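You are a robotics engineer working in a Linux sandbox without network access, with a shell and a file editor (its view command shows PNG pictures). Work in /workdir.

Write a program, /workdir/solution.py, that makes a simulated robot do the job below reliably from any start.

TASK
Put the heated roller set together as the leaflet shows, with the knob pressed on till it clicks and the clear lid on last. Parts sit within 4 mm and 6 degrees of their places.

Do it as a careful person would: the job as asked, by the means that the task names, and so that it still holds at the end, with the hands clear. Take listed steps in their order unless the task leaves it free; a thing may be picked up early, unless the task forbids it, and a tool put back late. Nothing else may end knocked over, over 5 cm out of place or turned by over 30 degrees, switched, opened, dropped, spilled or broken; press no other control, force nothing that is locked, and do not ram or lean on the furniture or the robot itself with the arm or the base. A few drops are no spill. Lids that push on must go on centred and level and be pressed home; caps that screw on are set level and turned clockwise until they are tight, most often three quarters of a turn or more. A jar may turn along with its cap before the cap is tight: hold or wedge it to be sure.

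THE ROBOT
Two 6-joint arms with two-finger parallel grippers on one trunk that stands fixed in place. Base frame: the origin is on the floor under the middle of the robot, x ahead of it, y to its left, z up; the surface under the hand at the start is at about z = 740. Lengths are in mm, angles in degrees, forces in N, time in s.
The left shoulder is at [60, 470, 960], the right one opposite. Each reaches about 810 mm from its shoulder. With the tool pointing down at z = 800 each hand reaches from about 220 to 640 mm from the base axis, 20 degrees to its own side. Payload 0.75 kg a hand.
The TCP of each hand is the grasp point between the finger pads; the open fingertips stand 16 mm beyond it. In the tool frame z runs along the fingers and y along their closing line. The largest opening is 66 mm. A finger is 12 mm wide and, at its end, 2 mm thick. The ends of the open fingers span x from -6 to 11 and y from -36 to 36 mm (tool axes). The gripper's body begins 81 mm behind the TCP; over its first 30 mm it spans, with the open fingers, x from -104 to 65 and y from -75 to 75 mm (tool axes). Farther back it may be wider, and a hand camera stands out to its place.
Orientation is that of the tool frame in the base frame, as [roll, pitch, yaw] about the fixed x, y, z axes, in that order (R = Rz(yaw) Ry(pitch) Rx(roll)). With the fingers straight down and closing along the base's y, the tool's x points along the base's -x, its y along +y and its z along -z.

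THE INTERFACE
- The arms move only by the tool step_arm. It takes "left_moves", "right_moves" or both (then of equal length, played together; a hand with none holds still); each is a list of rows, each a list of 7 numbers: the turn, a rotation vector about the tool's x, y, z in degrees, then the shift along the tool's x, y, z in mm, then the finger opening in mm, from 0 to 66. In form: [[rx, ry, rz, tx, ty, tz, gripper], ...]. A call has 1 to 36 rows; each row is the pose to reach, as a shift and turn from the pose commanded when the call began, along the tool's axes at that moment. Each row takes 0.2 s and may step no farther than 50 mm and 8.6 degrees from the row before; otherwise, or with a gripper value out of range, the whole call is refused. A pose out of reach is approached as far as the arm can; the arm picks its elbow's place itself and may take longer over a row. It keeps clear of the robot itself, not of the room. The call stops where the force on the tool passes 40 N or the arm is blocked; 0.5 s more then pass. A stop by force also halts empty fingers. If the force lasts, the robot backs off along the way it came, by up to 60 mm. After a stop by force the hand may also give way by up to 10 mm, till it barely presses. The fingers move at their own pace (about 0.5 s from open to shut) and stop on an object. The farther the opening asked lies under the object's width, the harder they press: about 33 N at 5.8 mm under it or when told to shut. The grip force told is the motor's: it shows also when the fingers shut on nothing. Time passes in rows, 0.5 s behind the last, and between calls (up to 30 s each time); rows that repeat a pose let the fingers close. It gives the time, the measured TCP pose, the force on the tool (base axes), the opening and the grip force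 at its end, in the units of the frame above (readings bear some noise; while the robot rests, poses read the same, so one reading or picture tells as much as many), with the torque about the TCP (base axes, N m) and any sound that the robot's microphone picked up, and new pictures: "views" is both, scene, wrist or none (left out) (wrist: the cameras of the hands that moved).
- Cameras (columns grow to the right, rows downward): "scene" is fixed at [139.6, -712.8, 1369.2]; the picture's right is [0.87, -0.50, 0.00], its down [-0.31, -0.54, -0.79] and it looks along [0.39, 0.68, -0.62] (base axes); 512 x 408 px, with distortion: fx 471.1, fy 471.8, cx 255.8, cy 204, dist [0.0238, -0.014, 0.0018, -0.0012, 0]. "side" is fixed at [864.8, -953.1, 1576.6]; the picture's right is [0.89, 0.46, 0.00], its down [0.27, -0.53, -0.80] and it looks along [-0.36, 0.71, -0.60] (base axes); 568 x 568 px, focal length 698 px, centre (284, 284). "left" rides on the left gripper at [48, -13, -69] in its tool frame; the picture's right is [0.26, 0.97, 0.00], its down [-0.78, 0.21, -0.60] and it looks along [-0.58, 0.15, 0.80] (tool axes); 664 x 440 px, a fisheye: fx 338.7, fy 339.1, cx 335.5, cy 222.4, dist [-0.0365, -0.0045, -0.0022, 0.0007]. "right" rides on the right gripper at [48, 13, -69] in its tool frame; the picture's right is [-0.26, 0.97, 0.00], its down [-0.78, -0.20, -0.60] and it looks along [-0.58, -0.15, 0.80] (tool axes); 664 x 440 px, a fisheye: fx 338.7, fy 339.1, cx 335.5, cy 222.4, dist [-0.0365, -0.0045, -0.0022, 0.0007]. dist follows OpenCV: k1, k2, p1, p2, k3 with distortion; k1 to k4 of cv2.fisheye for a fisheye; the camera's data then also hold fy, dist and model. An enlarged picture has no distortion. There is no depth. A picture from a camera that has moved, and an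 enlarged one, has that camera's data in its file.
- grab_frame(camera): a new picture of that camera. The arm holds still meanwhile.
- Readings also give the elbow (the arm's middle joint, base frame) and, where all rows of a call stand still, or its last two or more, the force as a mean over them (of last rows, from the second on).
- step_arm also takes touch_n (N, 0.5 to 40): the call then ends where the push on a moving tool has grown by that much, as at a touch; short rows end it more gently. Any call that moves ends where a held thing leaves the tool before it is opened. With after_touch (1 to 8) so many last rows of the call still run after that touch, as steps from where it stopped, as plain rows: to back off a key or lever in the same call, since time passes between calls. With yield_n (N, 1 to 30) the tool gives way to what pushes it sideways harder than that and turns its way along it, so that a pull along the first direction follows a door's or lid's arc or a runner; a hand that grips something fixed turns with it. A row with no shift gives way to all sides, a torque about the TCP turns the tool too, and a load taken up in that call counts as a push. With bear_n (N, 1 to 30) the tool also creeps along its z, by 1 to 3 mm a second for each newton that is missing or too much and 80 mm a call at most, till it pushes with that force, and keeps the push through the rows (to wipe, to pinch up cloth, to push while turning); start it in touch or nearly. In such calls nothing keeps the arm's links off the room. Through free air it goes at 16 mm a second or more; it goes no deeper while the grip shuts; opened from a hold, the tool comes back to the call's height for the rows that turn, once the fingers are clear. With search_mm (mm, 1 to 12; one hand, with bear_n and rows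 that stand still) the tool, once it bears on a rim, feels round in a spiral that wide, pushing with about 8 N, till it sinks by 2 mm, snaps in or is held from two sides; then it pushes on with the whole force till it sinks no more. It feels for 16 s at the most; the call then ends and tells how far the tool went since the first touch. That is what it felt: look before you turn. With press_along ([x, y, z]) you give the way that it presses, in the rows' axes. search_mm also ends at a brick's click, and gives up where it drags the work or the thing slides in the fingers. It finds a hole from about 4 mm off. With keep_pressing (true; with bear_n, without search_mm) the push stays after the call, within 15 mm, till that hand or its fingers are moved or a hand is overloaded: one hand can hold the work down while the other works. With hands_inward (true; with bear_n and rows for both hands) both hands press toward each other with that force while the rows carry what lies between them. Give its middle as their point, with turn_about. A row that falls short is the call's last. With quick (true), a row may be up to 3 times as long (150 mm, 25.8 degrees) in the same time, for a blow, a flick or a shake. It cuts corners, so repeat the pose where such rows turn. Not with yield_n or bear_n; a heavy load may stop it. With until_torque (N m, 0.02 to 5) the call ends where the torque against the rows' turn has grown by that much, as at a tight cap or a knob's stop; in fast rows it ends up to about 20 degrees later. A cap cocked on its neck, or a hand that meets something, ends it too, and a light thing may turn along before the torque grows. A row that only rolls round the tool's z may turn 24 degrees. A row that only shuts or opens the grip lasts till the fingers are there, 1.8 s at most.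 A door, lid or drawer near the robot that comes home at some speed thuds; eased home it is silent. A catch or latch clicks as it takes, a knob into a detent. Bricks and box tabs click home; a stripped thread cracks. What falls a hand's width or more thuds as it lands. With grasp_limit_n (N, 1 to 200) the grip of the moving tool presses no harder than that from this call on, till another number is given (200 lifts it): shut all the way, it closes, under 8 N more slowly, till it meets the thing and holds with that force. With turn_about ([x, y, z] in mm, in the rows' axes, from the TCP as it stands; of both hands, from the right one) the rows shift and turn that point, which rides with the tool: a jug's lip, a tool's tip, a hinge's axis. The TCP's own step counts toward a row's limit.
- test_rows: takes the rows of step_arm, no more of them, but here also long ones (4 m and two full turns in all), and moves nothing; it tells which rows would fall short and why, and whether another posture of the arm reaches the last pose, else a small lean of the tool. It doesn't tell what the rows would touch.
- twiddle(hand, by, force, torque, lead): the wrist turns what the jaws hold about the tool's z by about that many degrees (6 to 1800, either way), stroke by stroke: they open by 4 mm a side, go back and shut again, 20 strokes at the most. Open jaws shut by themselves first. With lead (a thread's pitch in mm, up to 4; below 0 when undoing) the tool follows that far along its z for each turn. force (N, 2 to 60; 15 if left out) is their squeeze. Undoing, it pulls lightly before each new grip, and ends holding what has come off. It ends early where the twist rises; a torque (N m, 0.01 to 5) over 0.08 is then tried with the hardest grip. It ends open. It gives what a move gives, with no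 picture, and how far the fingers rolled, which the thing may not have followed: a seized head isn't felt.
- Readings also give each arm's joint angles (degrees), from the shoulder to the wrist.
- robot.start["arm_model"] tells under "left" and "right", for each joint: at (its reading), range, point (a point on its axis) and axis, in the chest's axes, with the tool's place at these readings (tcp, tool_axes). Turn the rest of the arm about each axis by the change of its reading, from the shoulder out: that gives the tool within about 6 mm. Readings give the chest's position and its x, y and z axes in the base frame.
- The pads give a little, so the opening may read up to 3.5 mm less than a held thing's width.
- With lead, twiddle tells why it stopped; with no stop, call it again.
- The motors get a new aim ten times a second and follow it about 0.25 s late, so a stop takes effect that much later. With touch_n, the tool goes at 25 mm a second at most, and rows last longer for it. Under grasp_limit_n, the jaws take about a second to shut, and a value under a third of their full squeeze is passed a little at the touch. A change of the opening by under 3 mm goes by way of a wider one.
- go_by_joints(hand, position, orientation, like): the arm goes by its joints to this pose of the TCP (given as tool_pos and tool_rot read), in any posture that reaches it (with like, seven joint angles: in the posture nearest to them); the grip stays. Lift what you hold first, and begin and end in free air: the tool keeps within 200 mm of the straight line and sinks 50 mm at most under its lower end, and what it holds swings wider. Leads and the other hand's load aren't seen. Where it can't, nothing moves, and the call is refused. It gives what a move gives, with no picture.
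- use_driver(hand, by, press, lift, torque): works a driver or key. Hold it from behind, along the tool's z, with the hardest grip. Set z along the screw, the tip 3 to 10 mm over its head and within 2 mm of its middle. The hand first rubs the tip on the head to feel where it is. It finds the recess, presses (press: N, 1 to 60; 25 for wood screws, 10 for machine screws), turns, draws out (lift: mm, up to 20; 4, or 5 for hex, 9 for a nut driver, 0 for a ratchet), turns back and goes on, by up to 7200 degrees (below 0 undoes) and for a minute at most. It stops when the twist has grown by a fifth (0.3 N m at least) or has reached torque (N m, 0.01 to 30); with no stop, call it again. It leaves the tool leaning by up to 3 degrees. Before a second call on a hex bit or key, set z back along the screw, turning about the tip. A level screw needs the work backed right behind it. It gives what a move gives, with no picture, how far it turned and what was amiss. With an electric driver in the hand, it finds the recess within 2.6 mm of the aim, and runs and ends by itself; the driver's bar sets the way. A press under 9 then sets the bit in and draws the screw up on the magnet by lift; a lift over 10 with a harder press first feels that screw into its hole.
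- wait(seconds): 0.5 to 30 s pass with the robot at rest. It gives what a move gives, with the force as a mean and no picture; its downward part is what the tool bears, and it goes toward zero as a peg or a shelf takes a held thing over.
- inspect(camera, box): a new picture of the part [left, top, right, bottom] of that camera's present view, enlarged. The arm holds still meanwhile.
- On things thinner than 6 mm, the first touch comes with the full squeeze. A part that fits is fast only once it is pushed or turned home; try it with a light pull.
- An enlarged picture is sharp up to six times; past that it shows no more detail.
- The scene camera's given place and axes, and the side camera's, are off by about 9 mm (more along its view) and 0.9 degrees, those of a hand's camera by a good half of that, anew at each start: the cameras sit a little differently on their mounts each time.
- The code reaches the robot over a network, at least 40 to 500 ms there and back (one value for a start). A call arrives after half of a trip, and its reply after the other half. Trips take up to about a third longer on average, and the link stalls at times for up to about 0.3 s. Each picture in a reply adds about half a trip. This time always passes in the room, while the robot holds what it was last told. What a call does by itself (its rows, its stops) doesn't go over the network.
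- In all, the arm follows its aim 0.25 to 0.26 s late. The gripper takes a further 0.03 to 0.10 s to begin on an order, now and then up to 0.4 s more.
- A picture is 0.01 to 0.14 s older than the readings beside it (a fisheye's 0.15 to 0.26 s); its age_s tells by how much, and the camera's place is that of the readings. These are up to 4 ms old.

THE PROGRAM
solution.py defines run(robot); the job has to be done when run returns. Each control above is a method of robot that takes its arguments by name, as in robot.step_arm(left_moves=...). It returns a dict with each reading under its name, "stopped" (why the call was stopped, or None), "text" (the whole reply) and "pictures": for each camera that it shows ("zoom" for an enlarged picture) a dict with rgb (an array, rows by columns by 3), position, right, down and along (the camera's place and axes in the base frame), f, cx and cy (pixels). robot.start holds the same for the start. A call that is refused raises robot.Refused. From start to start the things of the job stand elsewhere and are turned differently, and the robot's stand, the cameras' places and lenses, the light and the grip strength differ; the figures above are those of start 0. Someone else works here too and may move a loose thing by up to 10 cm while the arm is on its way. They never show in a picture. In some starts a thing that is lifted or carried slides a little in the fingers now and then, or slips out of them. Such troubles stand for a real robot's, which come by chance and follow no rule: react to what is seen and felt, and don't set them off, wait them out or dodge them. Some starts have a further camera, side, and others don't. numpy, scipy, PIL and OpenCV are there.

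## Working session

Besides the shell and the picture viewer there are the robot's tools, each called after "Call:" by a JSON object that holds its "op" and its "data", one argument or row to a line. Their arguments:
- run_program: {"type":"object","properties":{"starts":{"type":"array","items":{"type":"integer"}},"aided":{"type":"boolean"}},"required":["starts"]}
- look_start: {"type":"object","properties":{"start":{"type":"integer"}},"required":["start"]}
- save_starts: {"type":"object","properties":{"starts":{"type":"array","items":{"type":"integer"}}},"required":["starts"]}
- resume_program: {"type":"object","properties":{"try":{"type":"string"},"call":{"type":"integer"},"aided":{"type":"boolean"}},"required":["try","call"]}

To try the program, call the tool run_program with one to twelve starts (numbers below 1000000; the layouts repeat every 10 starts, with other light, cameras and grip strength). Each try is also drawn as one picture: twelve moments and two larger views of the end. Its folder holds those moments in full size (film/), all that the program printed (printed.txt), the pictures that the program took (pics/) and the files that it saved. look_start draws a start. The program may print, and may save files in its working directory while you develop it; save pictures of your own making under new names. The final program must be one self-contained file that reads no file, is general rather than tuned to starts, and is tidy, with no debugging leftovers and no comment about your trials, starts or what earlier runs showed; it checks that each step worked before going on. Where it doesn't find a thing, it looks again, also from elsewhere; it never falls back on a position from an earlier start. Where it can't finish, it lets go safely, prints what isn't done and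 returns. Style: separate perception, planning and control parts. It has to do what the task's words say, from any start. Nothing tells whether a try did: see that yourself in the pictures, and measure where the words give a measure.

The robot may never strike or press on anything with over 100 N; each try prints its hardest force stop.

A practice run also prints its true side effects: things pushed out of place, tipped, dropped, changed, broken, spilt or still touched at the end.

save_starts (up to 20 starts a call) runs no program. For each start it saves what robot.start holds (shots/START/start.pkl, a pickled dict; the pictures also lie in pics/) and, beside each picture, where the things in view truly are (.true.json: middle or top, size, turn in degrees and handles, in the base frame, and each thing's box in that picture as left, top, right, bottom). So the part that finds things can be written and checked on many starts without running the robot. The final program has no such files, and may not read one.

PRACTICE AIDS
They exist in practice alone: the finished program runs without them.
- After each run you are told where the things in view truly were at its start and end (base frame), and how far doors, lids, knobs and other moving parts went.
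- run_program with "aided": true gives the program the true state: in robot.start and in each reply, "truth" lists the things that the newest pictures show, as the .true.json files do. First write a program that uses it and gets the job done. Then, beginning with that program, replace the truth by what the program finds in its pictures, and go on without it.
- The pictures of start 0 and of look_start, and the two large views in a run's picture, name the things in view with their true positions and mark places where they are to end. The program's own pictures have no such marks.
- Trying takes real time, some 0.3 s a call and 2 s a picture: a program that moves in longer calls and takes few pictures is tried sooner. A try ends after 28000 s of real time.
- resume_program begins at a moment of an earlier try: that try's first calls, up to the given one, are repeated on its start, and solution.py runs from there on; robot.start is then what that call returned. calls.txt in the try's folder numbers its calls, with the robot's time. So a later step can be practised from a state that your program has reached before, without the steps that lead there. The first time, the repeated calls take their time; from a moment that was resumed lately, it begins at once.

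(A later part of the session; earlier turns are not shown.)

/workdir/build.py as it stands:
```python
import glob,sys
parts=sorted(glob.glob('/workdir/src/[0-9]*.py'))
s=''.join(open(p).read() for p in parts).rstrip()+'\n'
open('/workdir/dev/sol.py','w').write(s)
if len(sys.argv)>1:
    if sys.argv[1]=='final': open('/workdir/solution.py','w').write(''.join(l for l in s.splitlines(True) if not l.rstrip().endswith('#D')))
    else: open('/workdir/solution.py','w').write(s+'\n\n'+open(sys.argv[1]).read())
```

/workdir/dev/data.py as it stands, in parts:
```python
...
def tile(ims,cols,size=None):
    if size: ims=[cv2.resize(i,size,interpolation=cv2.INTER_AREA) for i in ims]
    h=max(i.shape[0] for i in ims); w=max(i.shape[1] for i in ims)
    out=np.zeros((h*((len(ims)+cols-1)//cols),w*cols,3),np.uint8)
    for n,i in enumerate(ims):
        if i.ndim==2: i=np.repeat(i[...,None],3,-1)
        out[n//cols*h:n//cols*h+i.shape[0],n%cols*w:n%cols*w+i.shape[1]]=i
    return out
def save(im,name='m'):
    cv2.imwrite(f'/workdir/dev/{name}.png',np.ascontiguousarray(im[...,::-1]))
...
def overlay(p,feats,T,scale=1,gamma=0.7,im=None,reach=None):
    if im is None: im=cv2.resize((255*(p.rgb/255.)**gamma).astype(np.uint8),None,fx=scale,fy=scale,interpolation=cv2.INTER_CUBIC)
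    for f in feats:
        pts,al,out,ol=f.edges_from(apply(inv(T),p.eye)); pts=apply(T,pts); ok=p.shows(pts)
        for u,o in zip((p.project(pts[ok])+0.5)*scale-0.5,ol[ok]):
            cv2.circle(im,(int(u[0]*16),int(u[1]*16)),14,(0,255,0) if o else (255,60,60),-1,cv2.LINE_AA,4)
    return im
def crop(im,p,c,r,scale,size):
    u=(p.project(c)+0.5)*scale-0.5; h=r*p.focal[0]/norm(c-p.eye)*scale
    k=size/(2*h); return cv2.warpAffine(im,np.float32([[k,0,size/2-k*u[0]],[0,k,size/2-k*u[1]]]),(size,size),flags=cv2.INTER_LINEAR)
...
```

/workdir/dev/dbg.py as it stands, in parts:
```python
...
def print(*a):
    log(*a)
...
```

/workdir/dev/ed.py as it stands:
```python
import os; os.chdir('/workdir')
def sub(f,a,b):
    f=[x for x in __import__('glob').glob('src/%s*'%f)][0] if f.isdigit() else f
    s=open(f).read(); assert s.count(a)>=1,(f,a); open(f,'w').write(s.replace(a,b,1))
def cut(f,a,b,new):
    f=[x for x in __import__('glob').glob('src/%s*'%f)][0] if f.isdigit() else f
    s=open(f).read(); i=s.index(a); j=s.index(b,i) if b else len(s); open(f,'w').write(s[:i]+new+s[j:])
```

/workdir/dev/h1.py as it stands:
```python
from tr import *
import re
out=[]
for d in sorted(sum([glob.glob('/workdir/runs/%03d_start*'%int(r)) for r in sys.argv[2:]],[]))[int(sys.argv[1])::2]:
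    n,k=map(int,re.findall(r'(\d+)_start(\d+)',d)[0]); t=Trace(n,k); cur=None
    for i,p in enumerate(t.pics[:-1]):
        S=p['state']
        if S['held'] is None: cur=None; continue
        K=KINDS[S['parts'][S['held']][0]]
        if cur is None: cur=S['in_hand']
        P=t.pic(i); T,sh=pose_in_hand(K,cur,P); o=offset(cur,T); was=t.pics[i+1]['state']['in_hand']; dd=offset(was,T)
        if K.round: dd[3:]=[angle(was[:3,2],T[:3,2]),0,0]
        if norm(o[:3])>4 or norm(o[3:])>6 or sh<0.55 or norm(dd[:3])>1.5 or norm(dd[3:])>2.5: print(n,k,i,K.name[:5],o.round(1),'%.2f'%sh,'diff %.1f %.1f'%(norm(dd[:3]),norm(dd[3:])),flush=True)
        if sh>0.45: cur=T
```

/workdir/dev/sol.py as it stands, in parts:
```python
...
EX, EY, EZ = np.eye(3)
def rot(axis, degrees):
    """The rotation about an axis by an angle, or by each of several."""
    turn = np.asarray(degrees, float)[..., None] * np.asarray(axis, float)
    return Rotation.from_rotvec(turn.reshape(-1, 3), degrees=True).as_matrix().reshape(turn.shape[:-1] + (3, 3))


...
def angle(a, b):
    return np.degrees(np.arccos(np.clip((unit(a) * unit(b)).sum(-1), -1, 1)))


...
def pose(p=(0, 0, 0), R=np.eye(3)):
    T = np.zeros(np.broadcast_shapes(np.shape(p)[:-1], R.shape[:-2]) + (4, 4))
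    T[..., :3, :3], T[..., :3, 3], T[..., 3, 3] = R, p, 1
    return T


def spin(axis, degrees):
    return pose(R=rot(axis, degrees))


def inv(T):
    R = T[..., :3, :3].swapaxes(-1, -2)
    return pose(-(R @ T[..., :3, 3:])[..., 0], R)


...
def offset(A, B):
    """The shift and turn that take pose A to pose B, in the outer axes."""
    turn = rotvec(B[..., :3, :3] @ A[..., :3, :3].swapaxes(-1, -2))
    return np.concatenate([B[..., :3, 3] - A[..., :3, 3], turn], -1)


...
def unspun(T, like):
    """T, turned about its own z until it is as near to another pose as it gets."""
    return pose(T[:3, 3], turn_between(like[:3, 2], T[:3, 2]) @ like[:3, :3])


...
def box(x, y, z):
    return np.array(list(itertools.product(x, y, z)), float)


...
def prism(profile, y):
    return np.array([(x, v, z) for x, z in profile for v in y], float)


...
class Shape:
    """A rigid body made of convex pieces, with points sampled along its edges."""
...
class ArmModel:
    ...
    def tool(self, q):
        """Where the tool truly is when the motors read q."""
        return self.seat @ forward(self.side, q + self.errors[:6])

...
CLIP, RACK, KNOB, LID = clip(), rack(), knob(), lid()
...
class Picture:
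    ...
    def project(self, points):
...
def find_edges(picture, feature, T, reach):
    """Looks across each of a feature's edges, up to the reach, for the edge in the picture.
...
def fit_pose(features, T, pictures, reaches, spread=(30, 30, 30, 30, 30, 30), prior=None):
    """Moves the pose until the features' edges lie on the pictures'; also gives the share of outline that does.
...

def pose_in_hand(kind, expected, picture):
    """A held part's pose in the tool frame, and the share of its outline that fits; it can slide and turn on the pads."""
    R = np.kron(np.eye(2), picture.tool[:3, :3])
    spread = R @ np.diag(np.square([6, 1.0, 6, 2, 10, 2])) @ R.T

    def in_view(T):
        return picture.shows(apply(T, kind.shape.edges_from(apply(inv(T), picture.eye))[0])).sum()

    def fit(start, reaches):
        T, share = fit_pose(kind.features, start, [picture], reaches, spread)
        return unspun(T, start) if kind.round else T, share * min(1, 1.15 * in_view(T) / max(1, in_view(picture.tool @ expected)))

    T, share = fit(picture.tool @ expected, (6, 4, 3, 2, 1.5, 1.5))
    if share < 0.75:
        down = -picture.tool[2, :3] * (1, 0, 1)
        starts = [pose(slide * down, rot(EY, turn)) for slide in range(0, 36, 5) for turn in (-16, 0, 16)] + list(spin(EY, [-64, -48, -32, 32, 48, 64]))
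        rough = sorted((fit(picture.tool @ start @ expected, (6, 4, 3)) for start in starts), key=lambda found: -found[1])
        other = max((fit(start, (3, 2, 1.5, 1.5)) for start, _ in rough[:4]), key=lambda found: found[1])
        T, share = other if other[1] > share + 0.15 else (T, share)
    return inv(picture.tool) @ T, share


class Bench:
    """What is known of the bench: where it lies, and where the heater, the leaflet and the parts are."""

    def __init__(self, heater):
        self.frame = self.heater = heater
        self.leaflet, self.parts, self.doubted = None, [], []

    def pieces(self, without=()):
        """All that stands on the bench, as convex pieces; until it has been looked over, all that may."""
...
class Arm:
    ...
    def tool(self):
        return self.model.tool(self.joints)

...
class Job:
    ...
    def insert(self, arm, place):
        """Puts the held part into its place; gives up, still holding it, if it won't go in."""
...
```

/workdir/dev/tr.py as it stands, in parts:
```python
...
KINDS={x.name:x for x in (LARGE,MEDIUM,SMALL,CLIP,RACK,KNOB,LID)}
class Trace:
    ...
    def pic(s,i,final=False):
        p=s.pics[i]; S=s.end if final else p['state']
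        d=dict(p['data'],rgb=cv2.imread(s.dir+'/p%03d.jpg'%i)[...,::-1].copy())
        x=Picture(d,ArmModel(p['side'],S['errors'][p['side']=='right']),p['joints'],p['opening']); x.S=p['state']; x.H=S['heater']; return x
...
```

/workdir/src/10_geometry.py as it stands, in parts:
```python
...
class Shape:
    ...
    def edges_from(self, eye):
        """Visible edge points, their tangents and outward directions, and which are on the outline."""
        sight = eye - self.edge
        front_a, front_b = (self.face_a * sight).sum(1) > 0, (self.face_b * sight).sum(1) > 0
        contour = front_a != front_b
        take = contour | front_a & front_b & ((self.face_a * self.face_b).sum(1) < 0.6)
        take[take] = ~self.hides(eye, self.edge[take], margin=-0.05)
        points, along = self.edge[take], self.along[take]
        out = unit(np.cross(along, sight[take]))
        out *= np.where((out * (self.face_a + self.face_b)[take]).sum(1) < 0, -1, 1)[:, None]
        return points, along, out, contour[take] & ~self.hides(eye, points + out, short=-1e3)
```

View /workdir/dev/m.png

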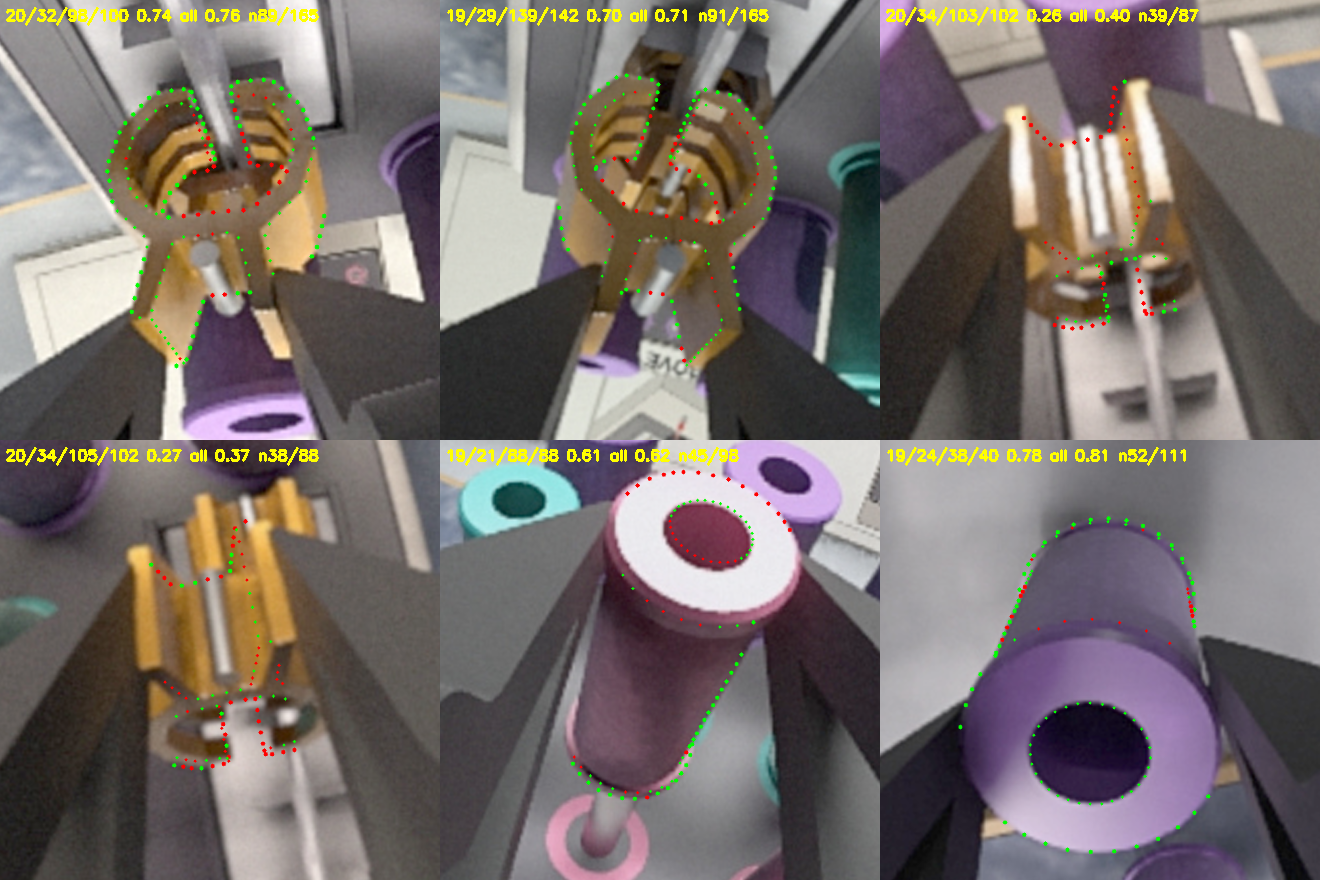

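```bash
cd /workdir && cat > /tmp/e4.py <<'EOF'
import sys; sys.path.insert(0,'/workdir/dev')
from ed import *
cut('50','def pose_in_hand(','class Bench','''def edges_met(kind, T, picture):
    """For each point on a part's visible edges, how clearly the picture has an edge there."""
    _, _, miss, strength, blur, _ = map(np.concatenate, zip(*[find_edges(picture, feature, T, 1.5) for feature in kind.features]))
    return strength * (np.abs(miss) < 2.5 * blur)


def pose_in_hand(kind, expected, picture):
    """A held part's pose in the tool frame, and the share of its edges that fit; it can slide and turn on the pads."""
    R = np.kron(np.eye(2), picture.tool[:3, :3])
    spread = R @ np.diag(np.square([6, 1.0, 6, 2, 10, 2])) @ R.T
    count = max(1, len(edges_met(kind, picture.tool @ expected, picture)))

    def fit(start, reaches):
        T, _ = fit_pose(kind.features, start, [picture], reaches, spread)
        met = edges_met(kind, T, picture)
        return unspun(T, start) if kind.round else T, met.sum() / max(count, len(met))

    T, share = fit(picture.tool @ expected, (3, 2, 1.5, 1.5))
    if share < 0.8:
        down = -picture.tool[2, :3] * (1, 0, 1)
        starts = [pose(slide * down, rot(EY, turn)) for slide in range(0, 36, 5) for turn in (-10, 0, 10)]
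        starts += [pose(slide * EX) for slide in (-6, 6)] + list(spin(EY, [-70, -55, -40, -25, 25, 40, 55, 70]))
        rough = sorted((fit(picture.tool @ start @ expected, (5, 3, 2)) for start in starts), key=lambda found: -found[1])
        other = max((fit(start, (3, 2, 1.5, 1.5)) for start, _ in rough[:4]), key=lambda found: found[1])
        print('     ', offset(T, other[0]).round(1), '%.2f -> %.2f' % (share, other[1])) if other[1] > share + 0.04 else None  #D
        T, share = other if other[1] > max(share + 0.1, 0.55) else (T, share)
    return inv(picture.tool) @ T, share


''')
EOF
python3 /tmp/e4.py && python3 build.py && cd dev && sed -i "s/if sh>0.45: cur=T/if sh>0.4: cur=T/; s/norm(o\[3:\])>6 or sh<0.55/norm(o[3:])>8 or sh<0.5/; s/norm(dd\[3:\])>2.5/norm(dd[3:])>4/; s/norm(dd\[:3\])>1.5/norm(dd[:3])>2/" h1.py && (OMP_NUM_THREADS=1 python3 h1.py 0 19 20 > /tmp/a.txt 2>&1 & OMP_NUM_THREADS=1 python3 h1.py 1 19 20 > /tmp/b.txt 2>&1; wait; cat /tmp/a.txt /tmp/b.txt)
```

```text
      [-0.1 -0.2  0.   0.6 -0.5 -0. ] 0.79 -> 0.86
      [-0.1 -0.   0.   0.  -0.3 -0. ] 0.76 -> 0.84
      [-2.2 -0.3  2.1 -0.2  2.8 -0.1] 0.67 -> 0.75
19 21 87 small [-2.5 -1.4  3.1 -0.1 -2.8 -0.1] 0.67 diff 0.0 0.0
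19 21 88 small [ 1.2 -0.8 -2.4 -0.2  2.8 -0.6] 0.76 diff 6.5 3.4
19 21 89 small [ 1.1 -0.2 -1.2 -0.1  0.9 -0.2] 0.78 diff 6.3 3.7
      [ 0.   0.  -0.   0.   0.   0.3] 0.73 -> 0.82
19 26 89 small [ 0.2  0.   0.4  0.1 -0.1 -0.1] 0.86 diff 2.3 3.1
      [ 0.9 -1.3  1.1  4.   3.1  0. ] 0.75 -> 0.84
19 28 44 large [-0.4 -0.3 -0.3 -0.2  0.4  0.2] 0.75 diff 2.3 5.0
      [-0.  -0.1  1.3  3.8  3.5 -0.1] 0.68 -> 0.82
19 28 68 mediu [-0.5 -0.   0.  -0.2 -0.2  0.2] 0.78 diff 1.4 6.5
19 28 69 mediu [ 0.2 -0.1 -0.3 -0.1  0.8  0.1] 0.84 diff 1.5 6.7
      [-0.1  0.1  0.  -0.2 -0.7  0.1] 0.69 -> 0.74
      [ 0.   0.1 -0.  -0.   0.  -0. ] 0.78 -> 0.82
20 20 77 small [-0.2 -0.  -0.7  0.1 -0.4 -0.1] 0.80 diff 1.8 6.9
20 20 78 small [ 0.2  0.  -0.1  0.1  0.2 -0. ] 0.83 diff 1.6 6.0
20 20 86 small [ 0.1 -0.1 -2.4 -0.1 -3.1  0.1] 0.74 diff 2.0 4.9
      [  0.6   0.2 -24.4  -1.4   0.8  -0.1] 0.27 -> 0.82
20 30 88 large [13.3 -1.4 23.1  0.4 -0.7 -0.2] 0.82 diff 0.1 0.0
20 30 111 small [ 0.1 -0.2 -0.1 -1.1 -0.4  1.1] 0.75 diff 6.2 7.7
20 30 112 small [-1.2 -0.1  0.3  0.1  5.5 -0.3] 0.81 diff 4.1 2.8
20 30 128 clip [ 0.   0.  -0.7  0.9 -8.1 -0.5] 0.84 diff 0.1 0.2
      [ 0.4  5.1 -6.4  2.4 -1.5  0. ] 0.21 -> 0.73
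20 30 175 lid [ 5.7  0.   5.8 -0.1  2.6  0.2] 0.73 diff 0.0 0.0
      [-0.1  0.3 -0.3 -1.3 -0.1  0. ] 0.59 -> 0.69
      [-0.  -0.  -0.   0.1 -0.1 -0. ] 0.72 -> 0.82
      [-0.5 -0.3  0.1  0.8 -1.5 -0. ] 0.62 -> 0.87
20 32 74 small [-0.   0.5 -0.6 -0.2  0.1  0.2] 0.80 diff 1.0 4.1
      [-1.2 -3.3  1.4 -2.   3.5  0. ] 0.48 -> 0.73
      [  7.2   1.2 -10.5   1.6  -4.5   1.9] 0.39 -> 0.46
20 32 98 clip [-0.3 -0.1 -1.9 -0.7 -1.2  0.5] 0.39 diff 4.1 4.8
      [ 0.6 -5.1  3.  -3.4  2.1 -0.2] 0.47 -> 0.82
20 34 39 large [ 1.   0.1  4.6 -0.2  2.9  0. ] 0.87 diff 0.0 0.0
      [  0.    0.1 -11.8   0.5   0.1  -0. ] 0.32 -> 0.72
20 34 42 large [ 9.6 -0.1  9.3 -0.4 -0.5  0.4] 0.72 diff 1.1 4.7
20 34 43 large [ 0.5 -0.  -0.3 -0.   0.3  0. ] 0.80 diff 1.0 4.9
      [ 0.3 -0.3 -5.3 -0.9 -1.2  0. ] 0.61 -> 0.85
20 34 75 mediu [ 2.2 -0.5  8.9  1.3 -0.1 -0.3] 0.85 diff 0.1 0.1
20 34 79 small [-0.3 -0.5  0.1  0.   0.1 -0. ] 0.83 diff 1.8 6.6
20 34 80 small [ 0.4 -0.1 -0.3  0.1 -0.1 -0.1] 0.86 diff 2.0 7.5
      [ 0.1  1.4  0.8 -6.6  0.5  0.1] 0.79 -> 0.87
20 34 88 small [ 0.4 -0.1 -0.3  0.   0.3 -0. ] 0.88 diff 1.8 6.1
      [ 0.1 -4.5  0.1  0.   0.5 -0. ] 0.61 -> 0.80
      [-0.2  0.3  0.1  0.  -0.  -0.1] 0.77 -> 0.82
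20 34 103 clip [ 0.7  0.3 -0.8 -0.   0.2  0.3] 0.68 diff 8.9 13.8
20 34 104 clip [-0.4 -0.1  0.7 -0.2  0.8  0.2] 0.70 diff 12.0 24.7
20 34 105 clip [ 0.2 -0.  -0.4  0.1 -0.   0.6] 0.63 diff 12.7 25.6
      [ 1.7 -0.4  1.5 -6.1 -6.5  2.7] 0.44 -> 0.69
20 34 106 clip [-1.8  1.2 -1.2 -0.7 -8.2 -3.5] 0.69 diff 17.2 30.8
20 34 113 clip [-2.8  0.1  3.1 -0.1 -0.4 -0.4] 0.87 diff 0.1 0.1
      [ 2.1  0.9 -1.3 -0.2 -0.9 -0.1] 0.73 -> 0.80
      [ 0.4  4.8 -5.1 -3.  -0.2 -0.3] 0.41 -> 0.76
20 34 147 lid [ 4.9  0.8  5.4 -0.4 -0.5  0.1] 0.76 diff 0.2 0.0
      [ -0.8  -0.1 -10.6  -0.8  -0.7   0. ] 0.30 -> 0.82
19 24 38 large [-0.1  1.3 12.6 -0.5 -0.1 -0. ] 0.82 diff 0.1 0.1
19 24 48 large [ 0.2  0.3 -0.2 -0.1  0.1  0.1] 0.87 diff 2.2 6.4
19 24 49 large [-0.2 -0.   0.4  0.1  0.3 -0.1] 0.73 diff 1.9 6.3
      [ -0.8  -0.6 -19.6  -1.7  -0.8   0. ] 0.23 -> 0.92
19 24 69 mediu [-0.5  0.5 19.2 -0.1  1.4 -0. ] 0.92 diff 0.1 0.0
19 24 76 mediu [ 0.1  0.1  4.6 -0.2 -0.5  0. ] 0.89 diff 0.0 0.1
19 24 83 small [ 0.5 -0.4 -0.4 -0.   0.2  0. ] 0.85 diff 1.9 6.7
      [-1.1 -0.1 -1.1  0.4 -5.1 -0. ] 0.77 -> 0.93
19 24 84 small [ 2.1  0.1  1.8  0.  -0.9 -0. ] 0.93 diff 2.8 9.5
      [-0.1 -5.2  0.3  0.1  0.4  0. ] 0.58 -> 0.75
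      [ 0.   0.  -1.9 -0.1  2.8 -0. ] 0.68 -> 0.77
19 27 61 large [ 0.3 -0.1 -0.5 -0.1 -0.1  0. ] 0.85 diff 1.6 5.1
19 27 62 large [-0.  -0.1  0.1  0.1  0.1 -0.1] 0.71 diff 1.5 5.1
19 27 63 large [ 0.2  0.  -0.7 -0.4  4.1  0.4] 0.71 diff 1.8 6.7
19 27 97 small [ 0.4 -0.1 -0.4  0.   0.2 -0. ] 0.82 diff 1.9 7.1
19 27 98 small [ 0.4  0.1 -0.   0.   0.4 -0. ] 0.83 diff 2.1 8.0
19 27 99 small [ 0.7 -0.  -1.7 -0.1  8.3 -0. ] 0.81 diff 1.3 3.2
      [-0.5 -0.2  0.1  0.5 -1.6  0. ] 0.60 -> 0.83
19 27 110 rack [-1.1 -0.4 -2.   0.1 -0.8 -0.2] 0.60 diff 6.0 0.5
      [ 2.5 -0.1  0.1  0.5 -0.   0. ] 0.64 -> 0.76
19 27 111 rack [-3.8 -0.   4.4 -0.9  0.4  0.4] 0.76 diff 0.1 0.2
      [ 0.   0.  -0.1 -0.5 -0.2 -0.2] 0.74 -> 0.79
19 29 34 large [-0.1 -0.1  0.4 -0.1 -0.3  0.1] 0.65 diff 3.8 1.3
      [  0.8   1.7 -22.    2.1  -2.2   0.2] 0.29 -> 0.82
19 29 60 large [-0.4 -1.1 22.9  1.3  0.2 -0.1] 0.82 diff 11.4 1.6
      [-0.3  0.1 -0.9 -0.3 -3.5 -0.1] 0.74 -> 0.81
      [-0.4  0.  -1.4 -0.3 -4.9  0. ] 0.76 -> 0.84
      [-0.1 -0.3 -0.6  0.2  0.8 -0.4] 0.75 -> 0.82
      [-0.1 -0.1 -2.2  0.3  2.9  0.2] 0.73 -> 0.80
      [ 0.6  0.2 -2.6  0.3  3.4  0.2] 0.61 -> 0.80
19 29 139 clip [ 0.4  0.1 -0.3 -0.1  2.3  0.4] 0.42 diff 5.3 5.8
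19 29 140 clip [ 0.3  0.1 -0.7 -0.4 -3.8  0. ] 0.40 diff 2.6 8.6
      [  5.1   0.6  -4.3  -0.8 -10.2  -0.4] 0.41 -> 0.48
19 29 141 clip [-0.1 -0.2  0.3  0.9  0.2  0.2] 0.41 diff 2.4 9.0
20 25 50 large [ 0.2 -0.   0.6  0.1 -0.8 -0.1] 0.76 diff 2.3 3.5
20 25 60 mediu [-0.3 -0.4 -0.2 -0.   0.   0. ] 0.85 diff 1.7 6.7
20 25 61 mediu [ 0.7 -0.   1.2  0.4 -0.  -0.3] 0.89 diff 1.5 6.8
20 25 65 mediu [ 0.5  0.1 -0.6  0.1 -0.4 -0.1] 0.86 diff 1.5 6.8
      [-0.9 -1.5  0.8  6.3 -4.1  0. ] 0.73 -> 0.85
      [-0.4 -0.1 -2.3  1.1  3.6  0.1] 0.65 -> 0.78
20 25 91 rack [ 2.6  0.1  1.4 -1.1  4.3  0.6] 0.78 diff 2.5 3.9
20 25 138 lid [ 2.7 -0.1  4.9  0.1  0.1 -0.1] 0.89 diff 0.0 0.0
20 31 60 large [-0.3  1.5 -0.6 -0.1 -0.1  0.1] 0.76 diff 1.2 4.1
      [  1.3   0.8 -17.5   0.6  -1.8  -0.1] 0.38 -> 0.94
20 31 79 mediu [15.3  0.   9.8  0.2 -7.  -0.2] 0.94 diff 2.0 6.1
20 31 80 mediu [ 0.2 -0.  -0.1 -0.1 -0.3  0.1] 0.92 diff 1.9 5.8
      [-0.8 -4.   0.2  0.5  0.7  0.1] 0.60 -> 0.76
      [-0.7  0.1 -0.6 -0.3 -1.5  0.4] 0.72 -> 0.76
20 33 75 small [ 0.6 -0.1 -0.3 -0.1  0.   0.1] 0.83 diff 1.9 7.3
20 33 76 small [ 0.1  0.1  0.1  0.2  0.3 -0.1] 0.82 diff 1.9 7.2
      [ -0.6 -11.5   1.    1.8   0.3   1.3] 0.53 -> 0.72
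20 33 90 rack [ 6.3  0.6 -9.6 -0.3 -0.9 -0. ] 0.72 diff 12.1 0.2
      [ 5.6  0.   0.   0.2  0.1 -0. ] 0.74 -> 0.81
20 33 91 rack [-0.1 -1.4  3.7  0.1 -0.2 -0.9] 0.74 diff 5.7 0.1
20 33 92 rack [-0.2 -0.   0.2 -0.1  0.   0.3] 0.71 diff 5.4 0.3
20 35 60 mediu [ 0.4  1.3 -1.5  0.1 -0.  -0.1] 0.81 diff 1.2 5.5
20 35 61 mediu [ 0.1  0.2  0.8  0.1  0.3 -0.1] 0.77 diff 1.2 5.0
      [-0.2  0.2 -0.  -0.7 -0.8 -0. ] 0.69 -> 0.87
      [ 0.9  0.1  1.  -0.8  0.1  0. ] 0.77 -> 0.89
```

```bash
cd /workdir/dev && cat > tr4.py <<'EOF'
from tr import *
ims=[]
for a in sys.argv[1:]:
    n,k,i=map(int,a.split('/')); t=Trace(n,k); p=t.pic(i); K=KINDS[p.S['parts'][p.S['held']][0]]
    for j in (i,i+1):
        T=p.tool@t.pics[j]['state']['in_hand']
        if j==i: T,sh=fit_pose(K.features,T,[p],(2,1.5),(1,1,1,1,1,1))
        sc=3; im=overlay(p,[],np.eye(4),sc)
        pts,out,miss,st,blur,ol=find_edges(p,K.shape,T,1.5); ok=st*(np.abs(miss)<2.5*blur)
        for u,o,g in zip((p.project(pts)+.5)*sc-.5,ol,ok): cv2.circle(im,(int(u[0]),int(u[1])),3 if o else 2,(0,255,0) if g>0.5 else (255,0,0),-1)
        im=crop(im,p,(p.tool@p.S['in_hand'])[:3,3],max(32,K.radius*1.1),sc,440); cv2.putText(im,'%s %d all %.2f tilt %.1f'%(a,j-i,ok.mean(),angle(T[:3,2],EZ)),(5,20),0,0.5,(255,255,0),2); ims.append(im)
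save(tile(ims[::2]+ims[1::2],3))
EOF
OMP_NUM_THREADS=1 python3 tr4.py 20/33/75 19/27/97 20/33/90
```

```text
(no output)
```

View /workdir/dev/m.png

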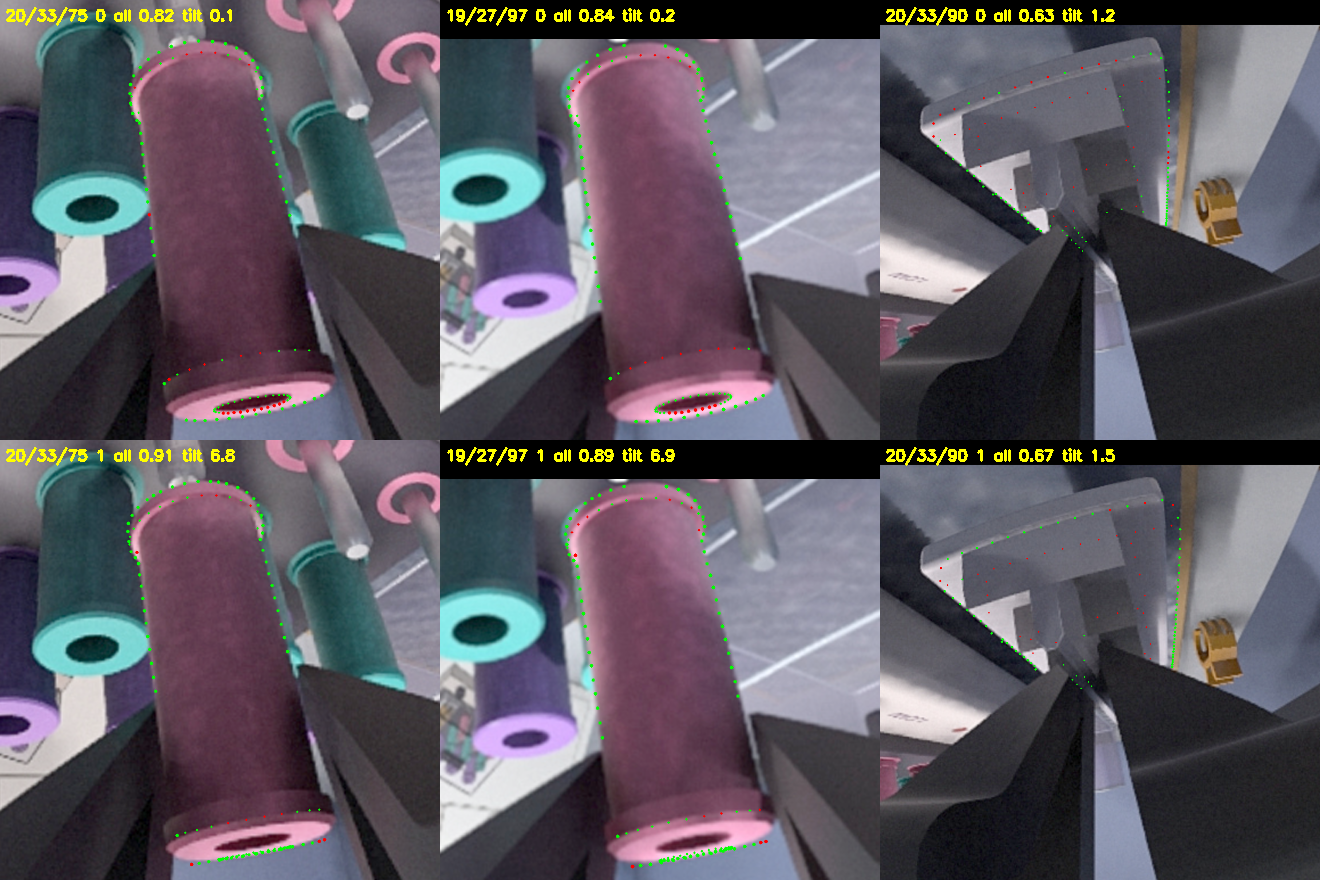

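```bash
cd /workdir && sed -i 's/~self.hides(eye, points + out, short=-1e3)/~self.hides(eye, points + 0.3 * out, short=-1e3)/' src/10_geometry.py && python3 build.py && cd dev && cat > tr5.py <<'EOF'
from tr import *
ims=[]
for a in sys.argv[1:]:
    n,k,i,j=map(int,a.split('/')); t=Trace(n,k); p=t.pic(i); K=RACK
    T=p.tool@t.pics[j]['state']['in_hand']; T,sh=fit_pose(K.features,T,[p],(2,1.5),(3,3,3,1,1,1))
    sc=3; im=overlay(p,[],np.eye(4),sc)
    pts,out,miss,st,blur,ol=find_edges(p,K.shape,T,1.5); ok=st*(np.abs(miss)<2.5*blur)
    for u,o,g in zip((p.project(pts)+.5)*sc-.5,ol,ok): cv2.circle(im,(int(u[0]),int(u[1])),4 if o else 3,(0,255,0) if g>0.5 else (255,0,0),-1)
    im=crop(im,p,T[:3,3]*0.4+0.6*np.mean(pts,0),42,sc,600); cv2.putText(im,'%s all %.2f'%(a,ok.mean()),(5,20),0,0.5,(255,255,0),2); ims.append(im)
save(tile(ims,2))
EOF
OMP_NUM_THREADS=1 python3 tr5.py 20/33/90/93 20/33/91/93 19/27/110/112 19/24/98/100
```

```text
(no output)
```

View /workdir/dev/m.png

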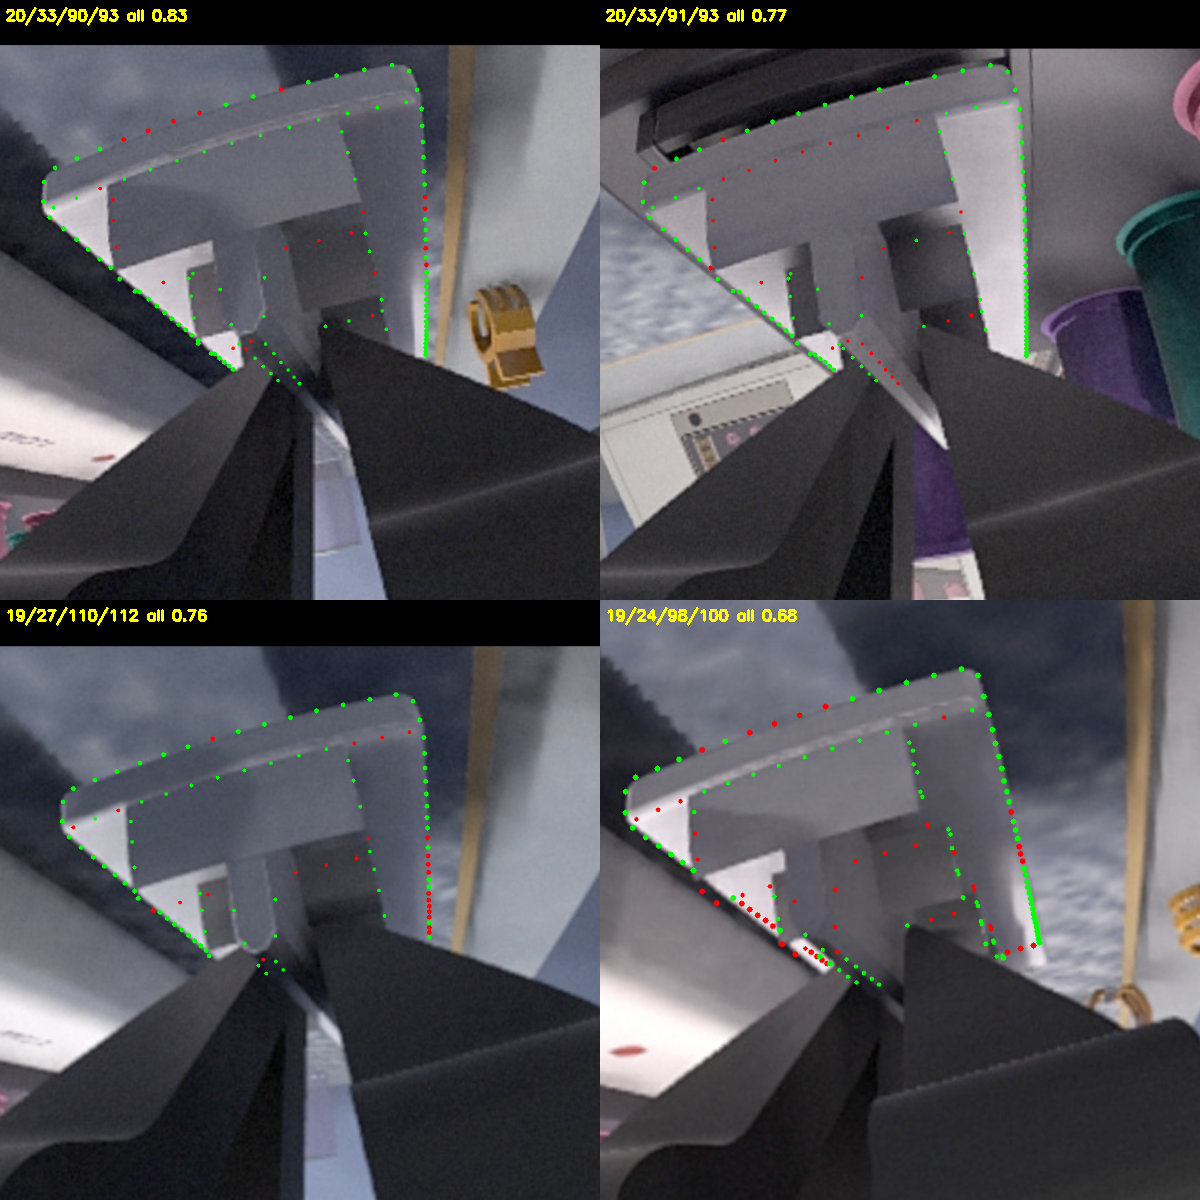

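```bash
cd /workdir/dev && cat > rk.py <<'EOF'
from tr import *
import re
S_=[]
for d in sorted(glob.glob('/workdir/runs/019_start*')+glob.glob('/workdir/runs/020_start*')):
    n,k=map(int,re.findall(r'(\d+)_start(\d+)',d)[0]); t=Trace(n,k)
    idx=[i for i,p in enumerate(t.pics[:-1]) if p['state']['held'] is not None and p['state']['parts'][p['state']['held']][0]=='rack']
    i=idx[-1]; p=t.pic(i); S_.append((p,p.tool@t.pics[i+1]['state']['in_hand']))
def shape(top=18,knee=11,w=12,th=0.8,rail=26,sh=22,ry=44,fy=22,plate=5.6,ridge=0.0):
    P=box((-20.3,20.3),(-45.8,45.8),(0,plate)); R=prism([(s*x,z) for x,z in ((2.1,plate),(2.1,sh),(0.9,rail)) for s in (1,-1)],(-ry,ry))
    F=[np.r_[box((-w,w),(y-th,y+th),(plate,knee)),box((-w,w),(y-ridge,y+ridge),[top])] for y in fy*np.arange(-2,3)]
    return Shape([x-13*EZ for x in [P,R]+F],step=3)
class K: pass
def score(**k):
    K.features=[shape(**k)]; v=[]
    for p,T in S_:
        T,_=fit_pose(K.features,T,[p],(2,1.5),(1,1,1,1,1,1)); v.append(edges_met(K,T,p).mean())
    return '%.3f'%np.mean(v)
base={}
for name,vals in (('top',(14,15,15.5,16,16.5,17,18)),('w',(11,11.5,12,12.5,13)),('rail',(24,25,26,27)),('knee',(8,11,13,15)),('plate',(4.6,5,5.6,6.2)),('ry',(43,44,45)),('fy',(21.6,22,22.3))):
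    r=[(score(**{**base,name:v}),v) for v in vals]; print(name,r,flush=True); base[name]=max(r)[1]
EOF
OMP_NUM_THREADS=1 python3 rk.py
```

```text
top [('0.749', 14), ('0.817', 15), ('0.831', 15.5), ('0.801', 16), ('0.773', 16.5), ('0.772', 17), ('0.758', 18)]
w [('0.703', 11), ('0.785', 11.5), ('0.831', 12), ('0.792', 12.5), ('0.737', 13)]
rail [('0.793', 24), ('0.850', 25), ('0.831', 26), ('0.818', 27)]
knee [('0.846', 8), ('0.850', 11), ('0.844', 13), ('0.804', 15)]
plate [('0.800', 4.6), ('0.836', 5), ('0.850', 5.6), ('0.825', 6.2)]
ry [('0.840', 43), ('0.850', 44), ('0.808', 45)]
fy [('0.781', 21.6), ('0.850', 22), ('0.846', 22.3)]
```

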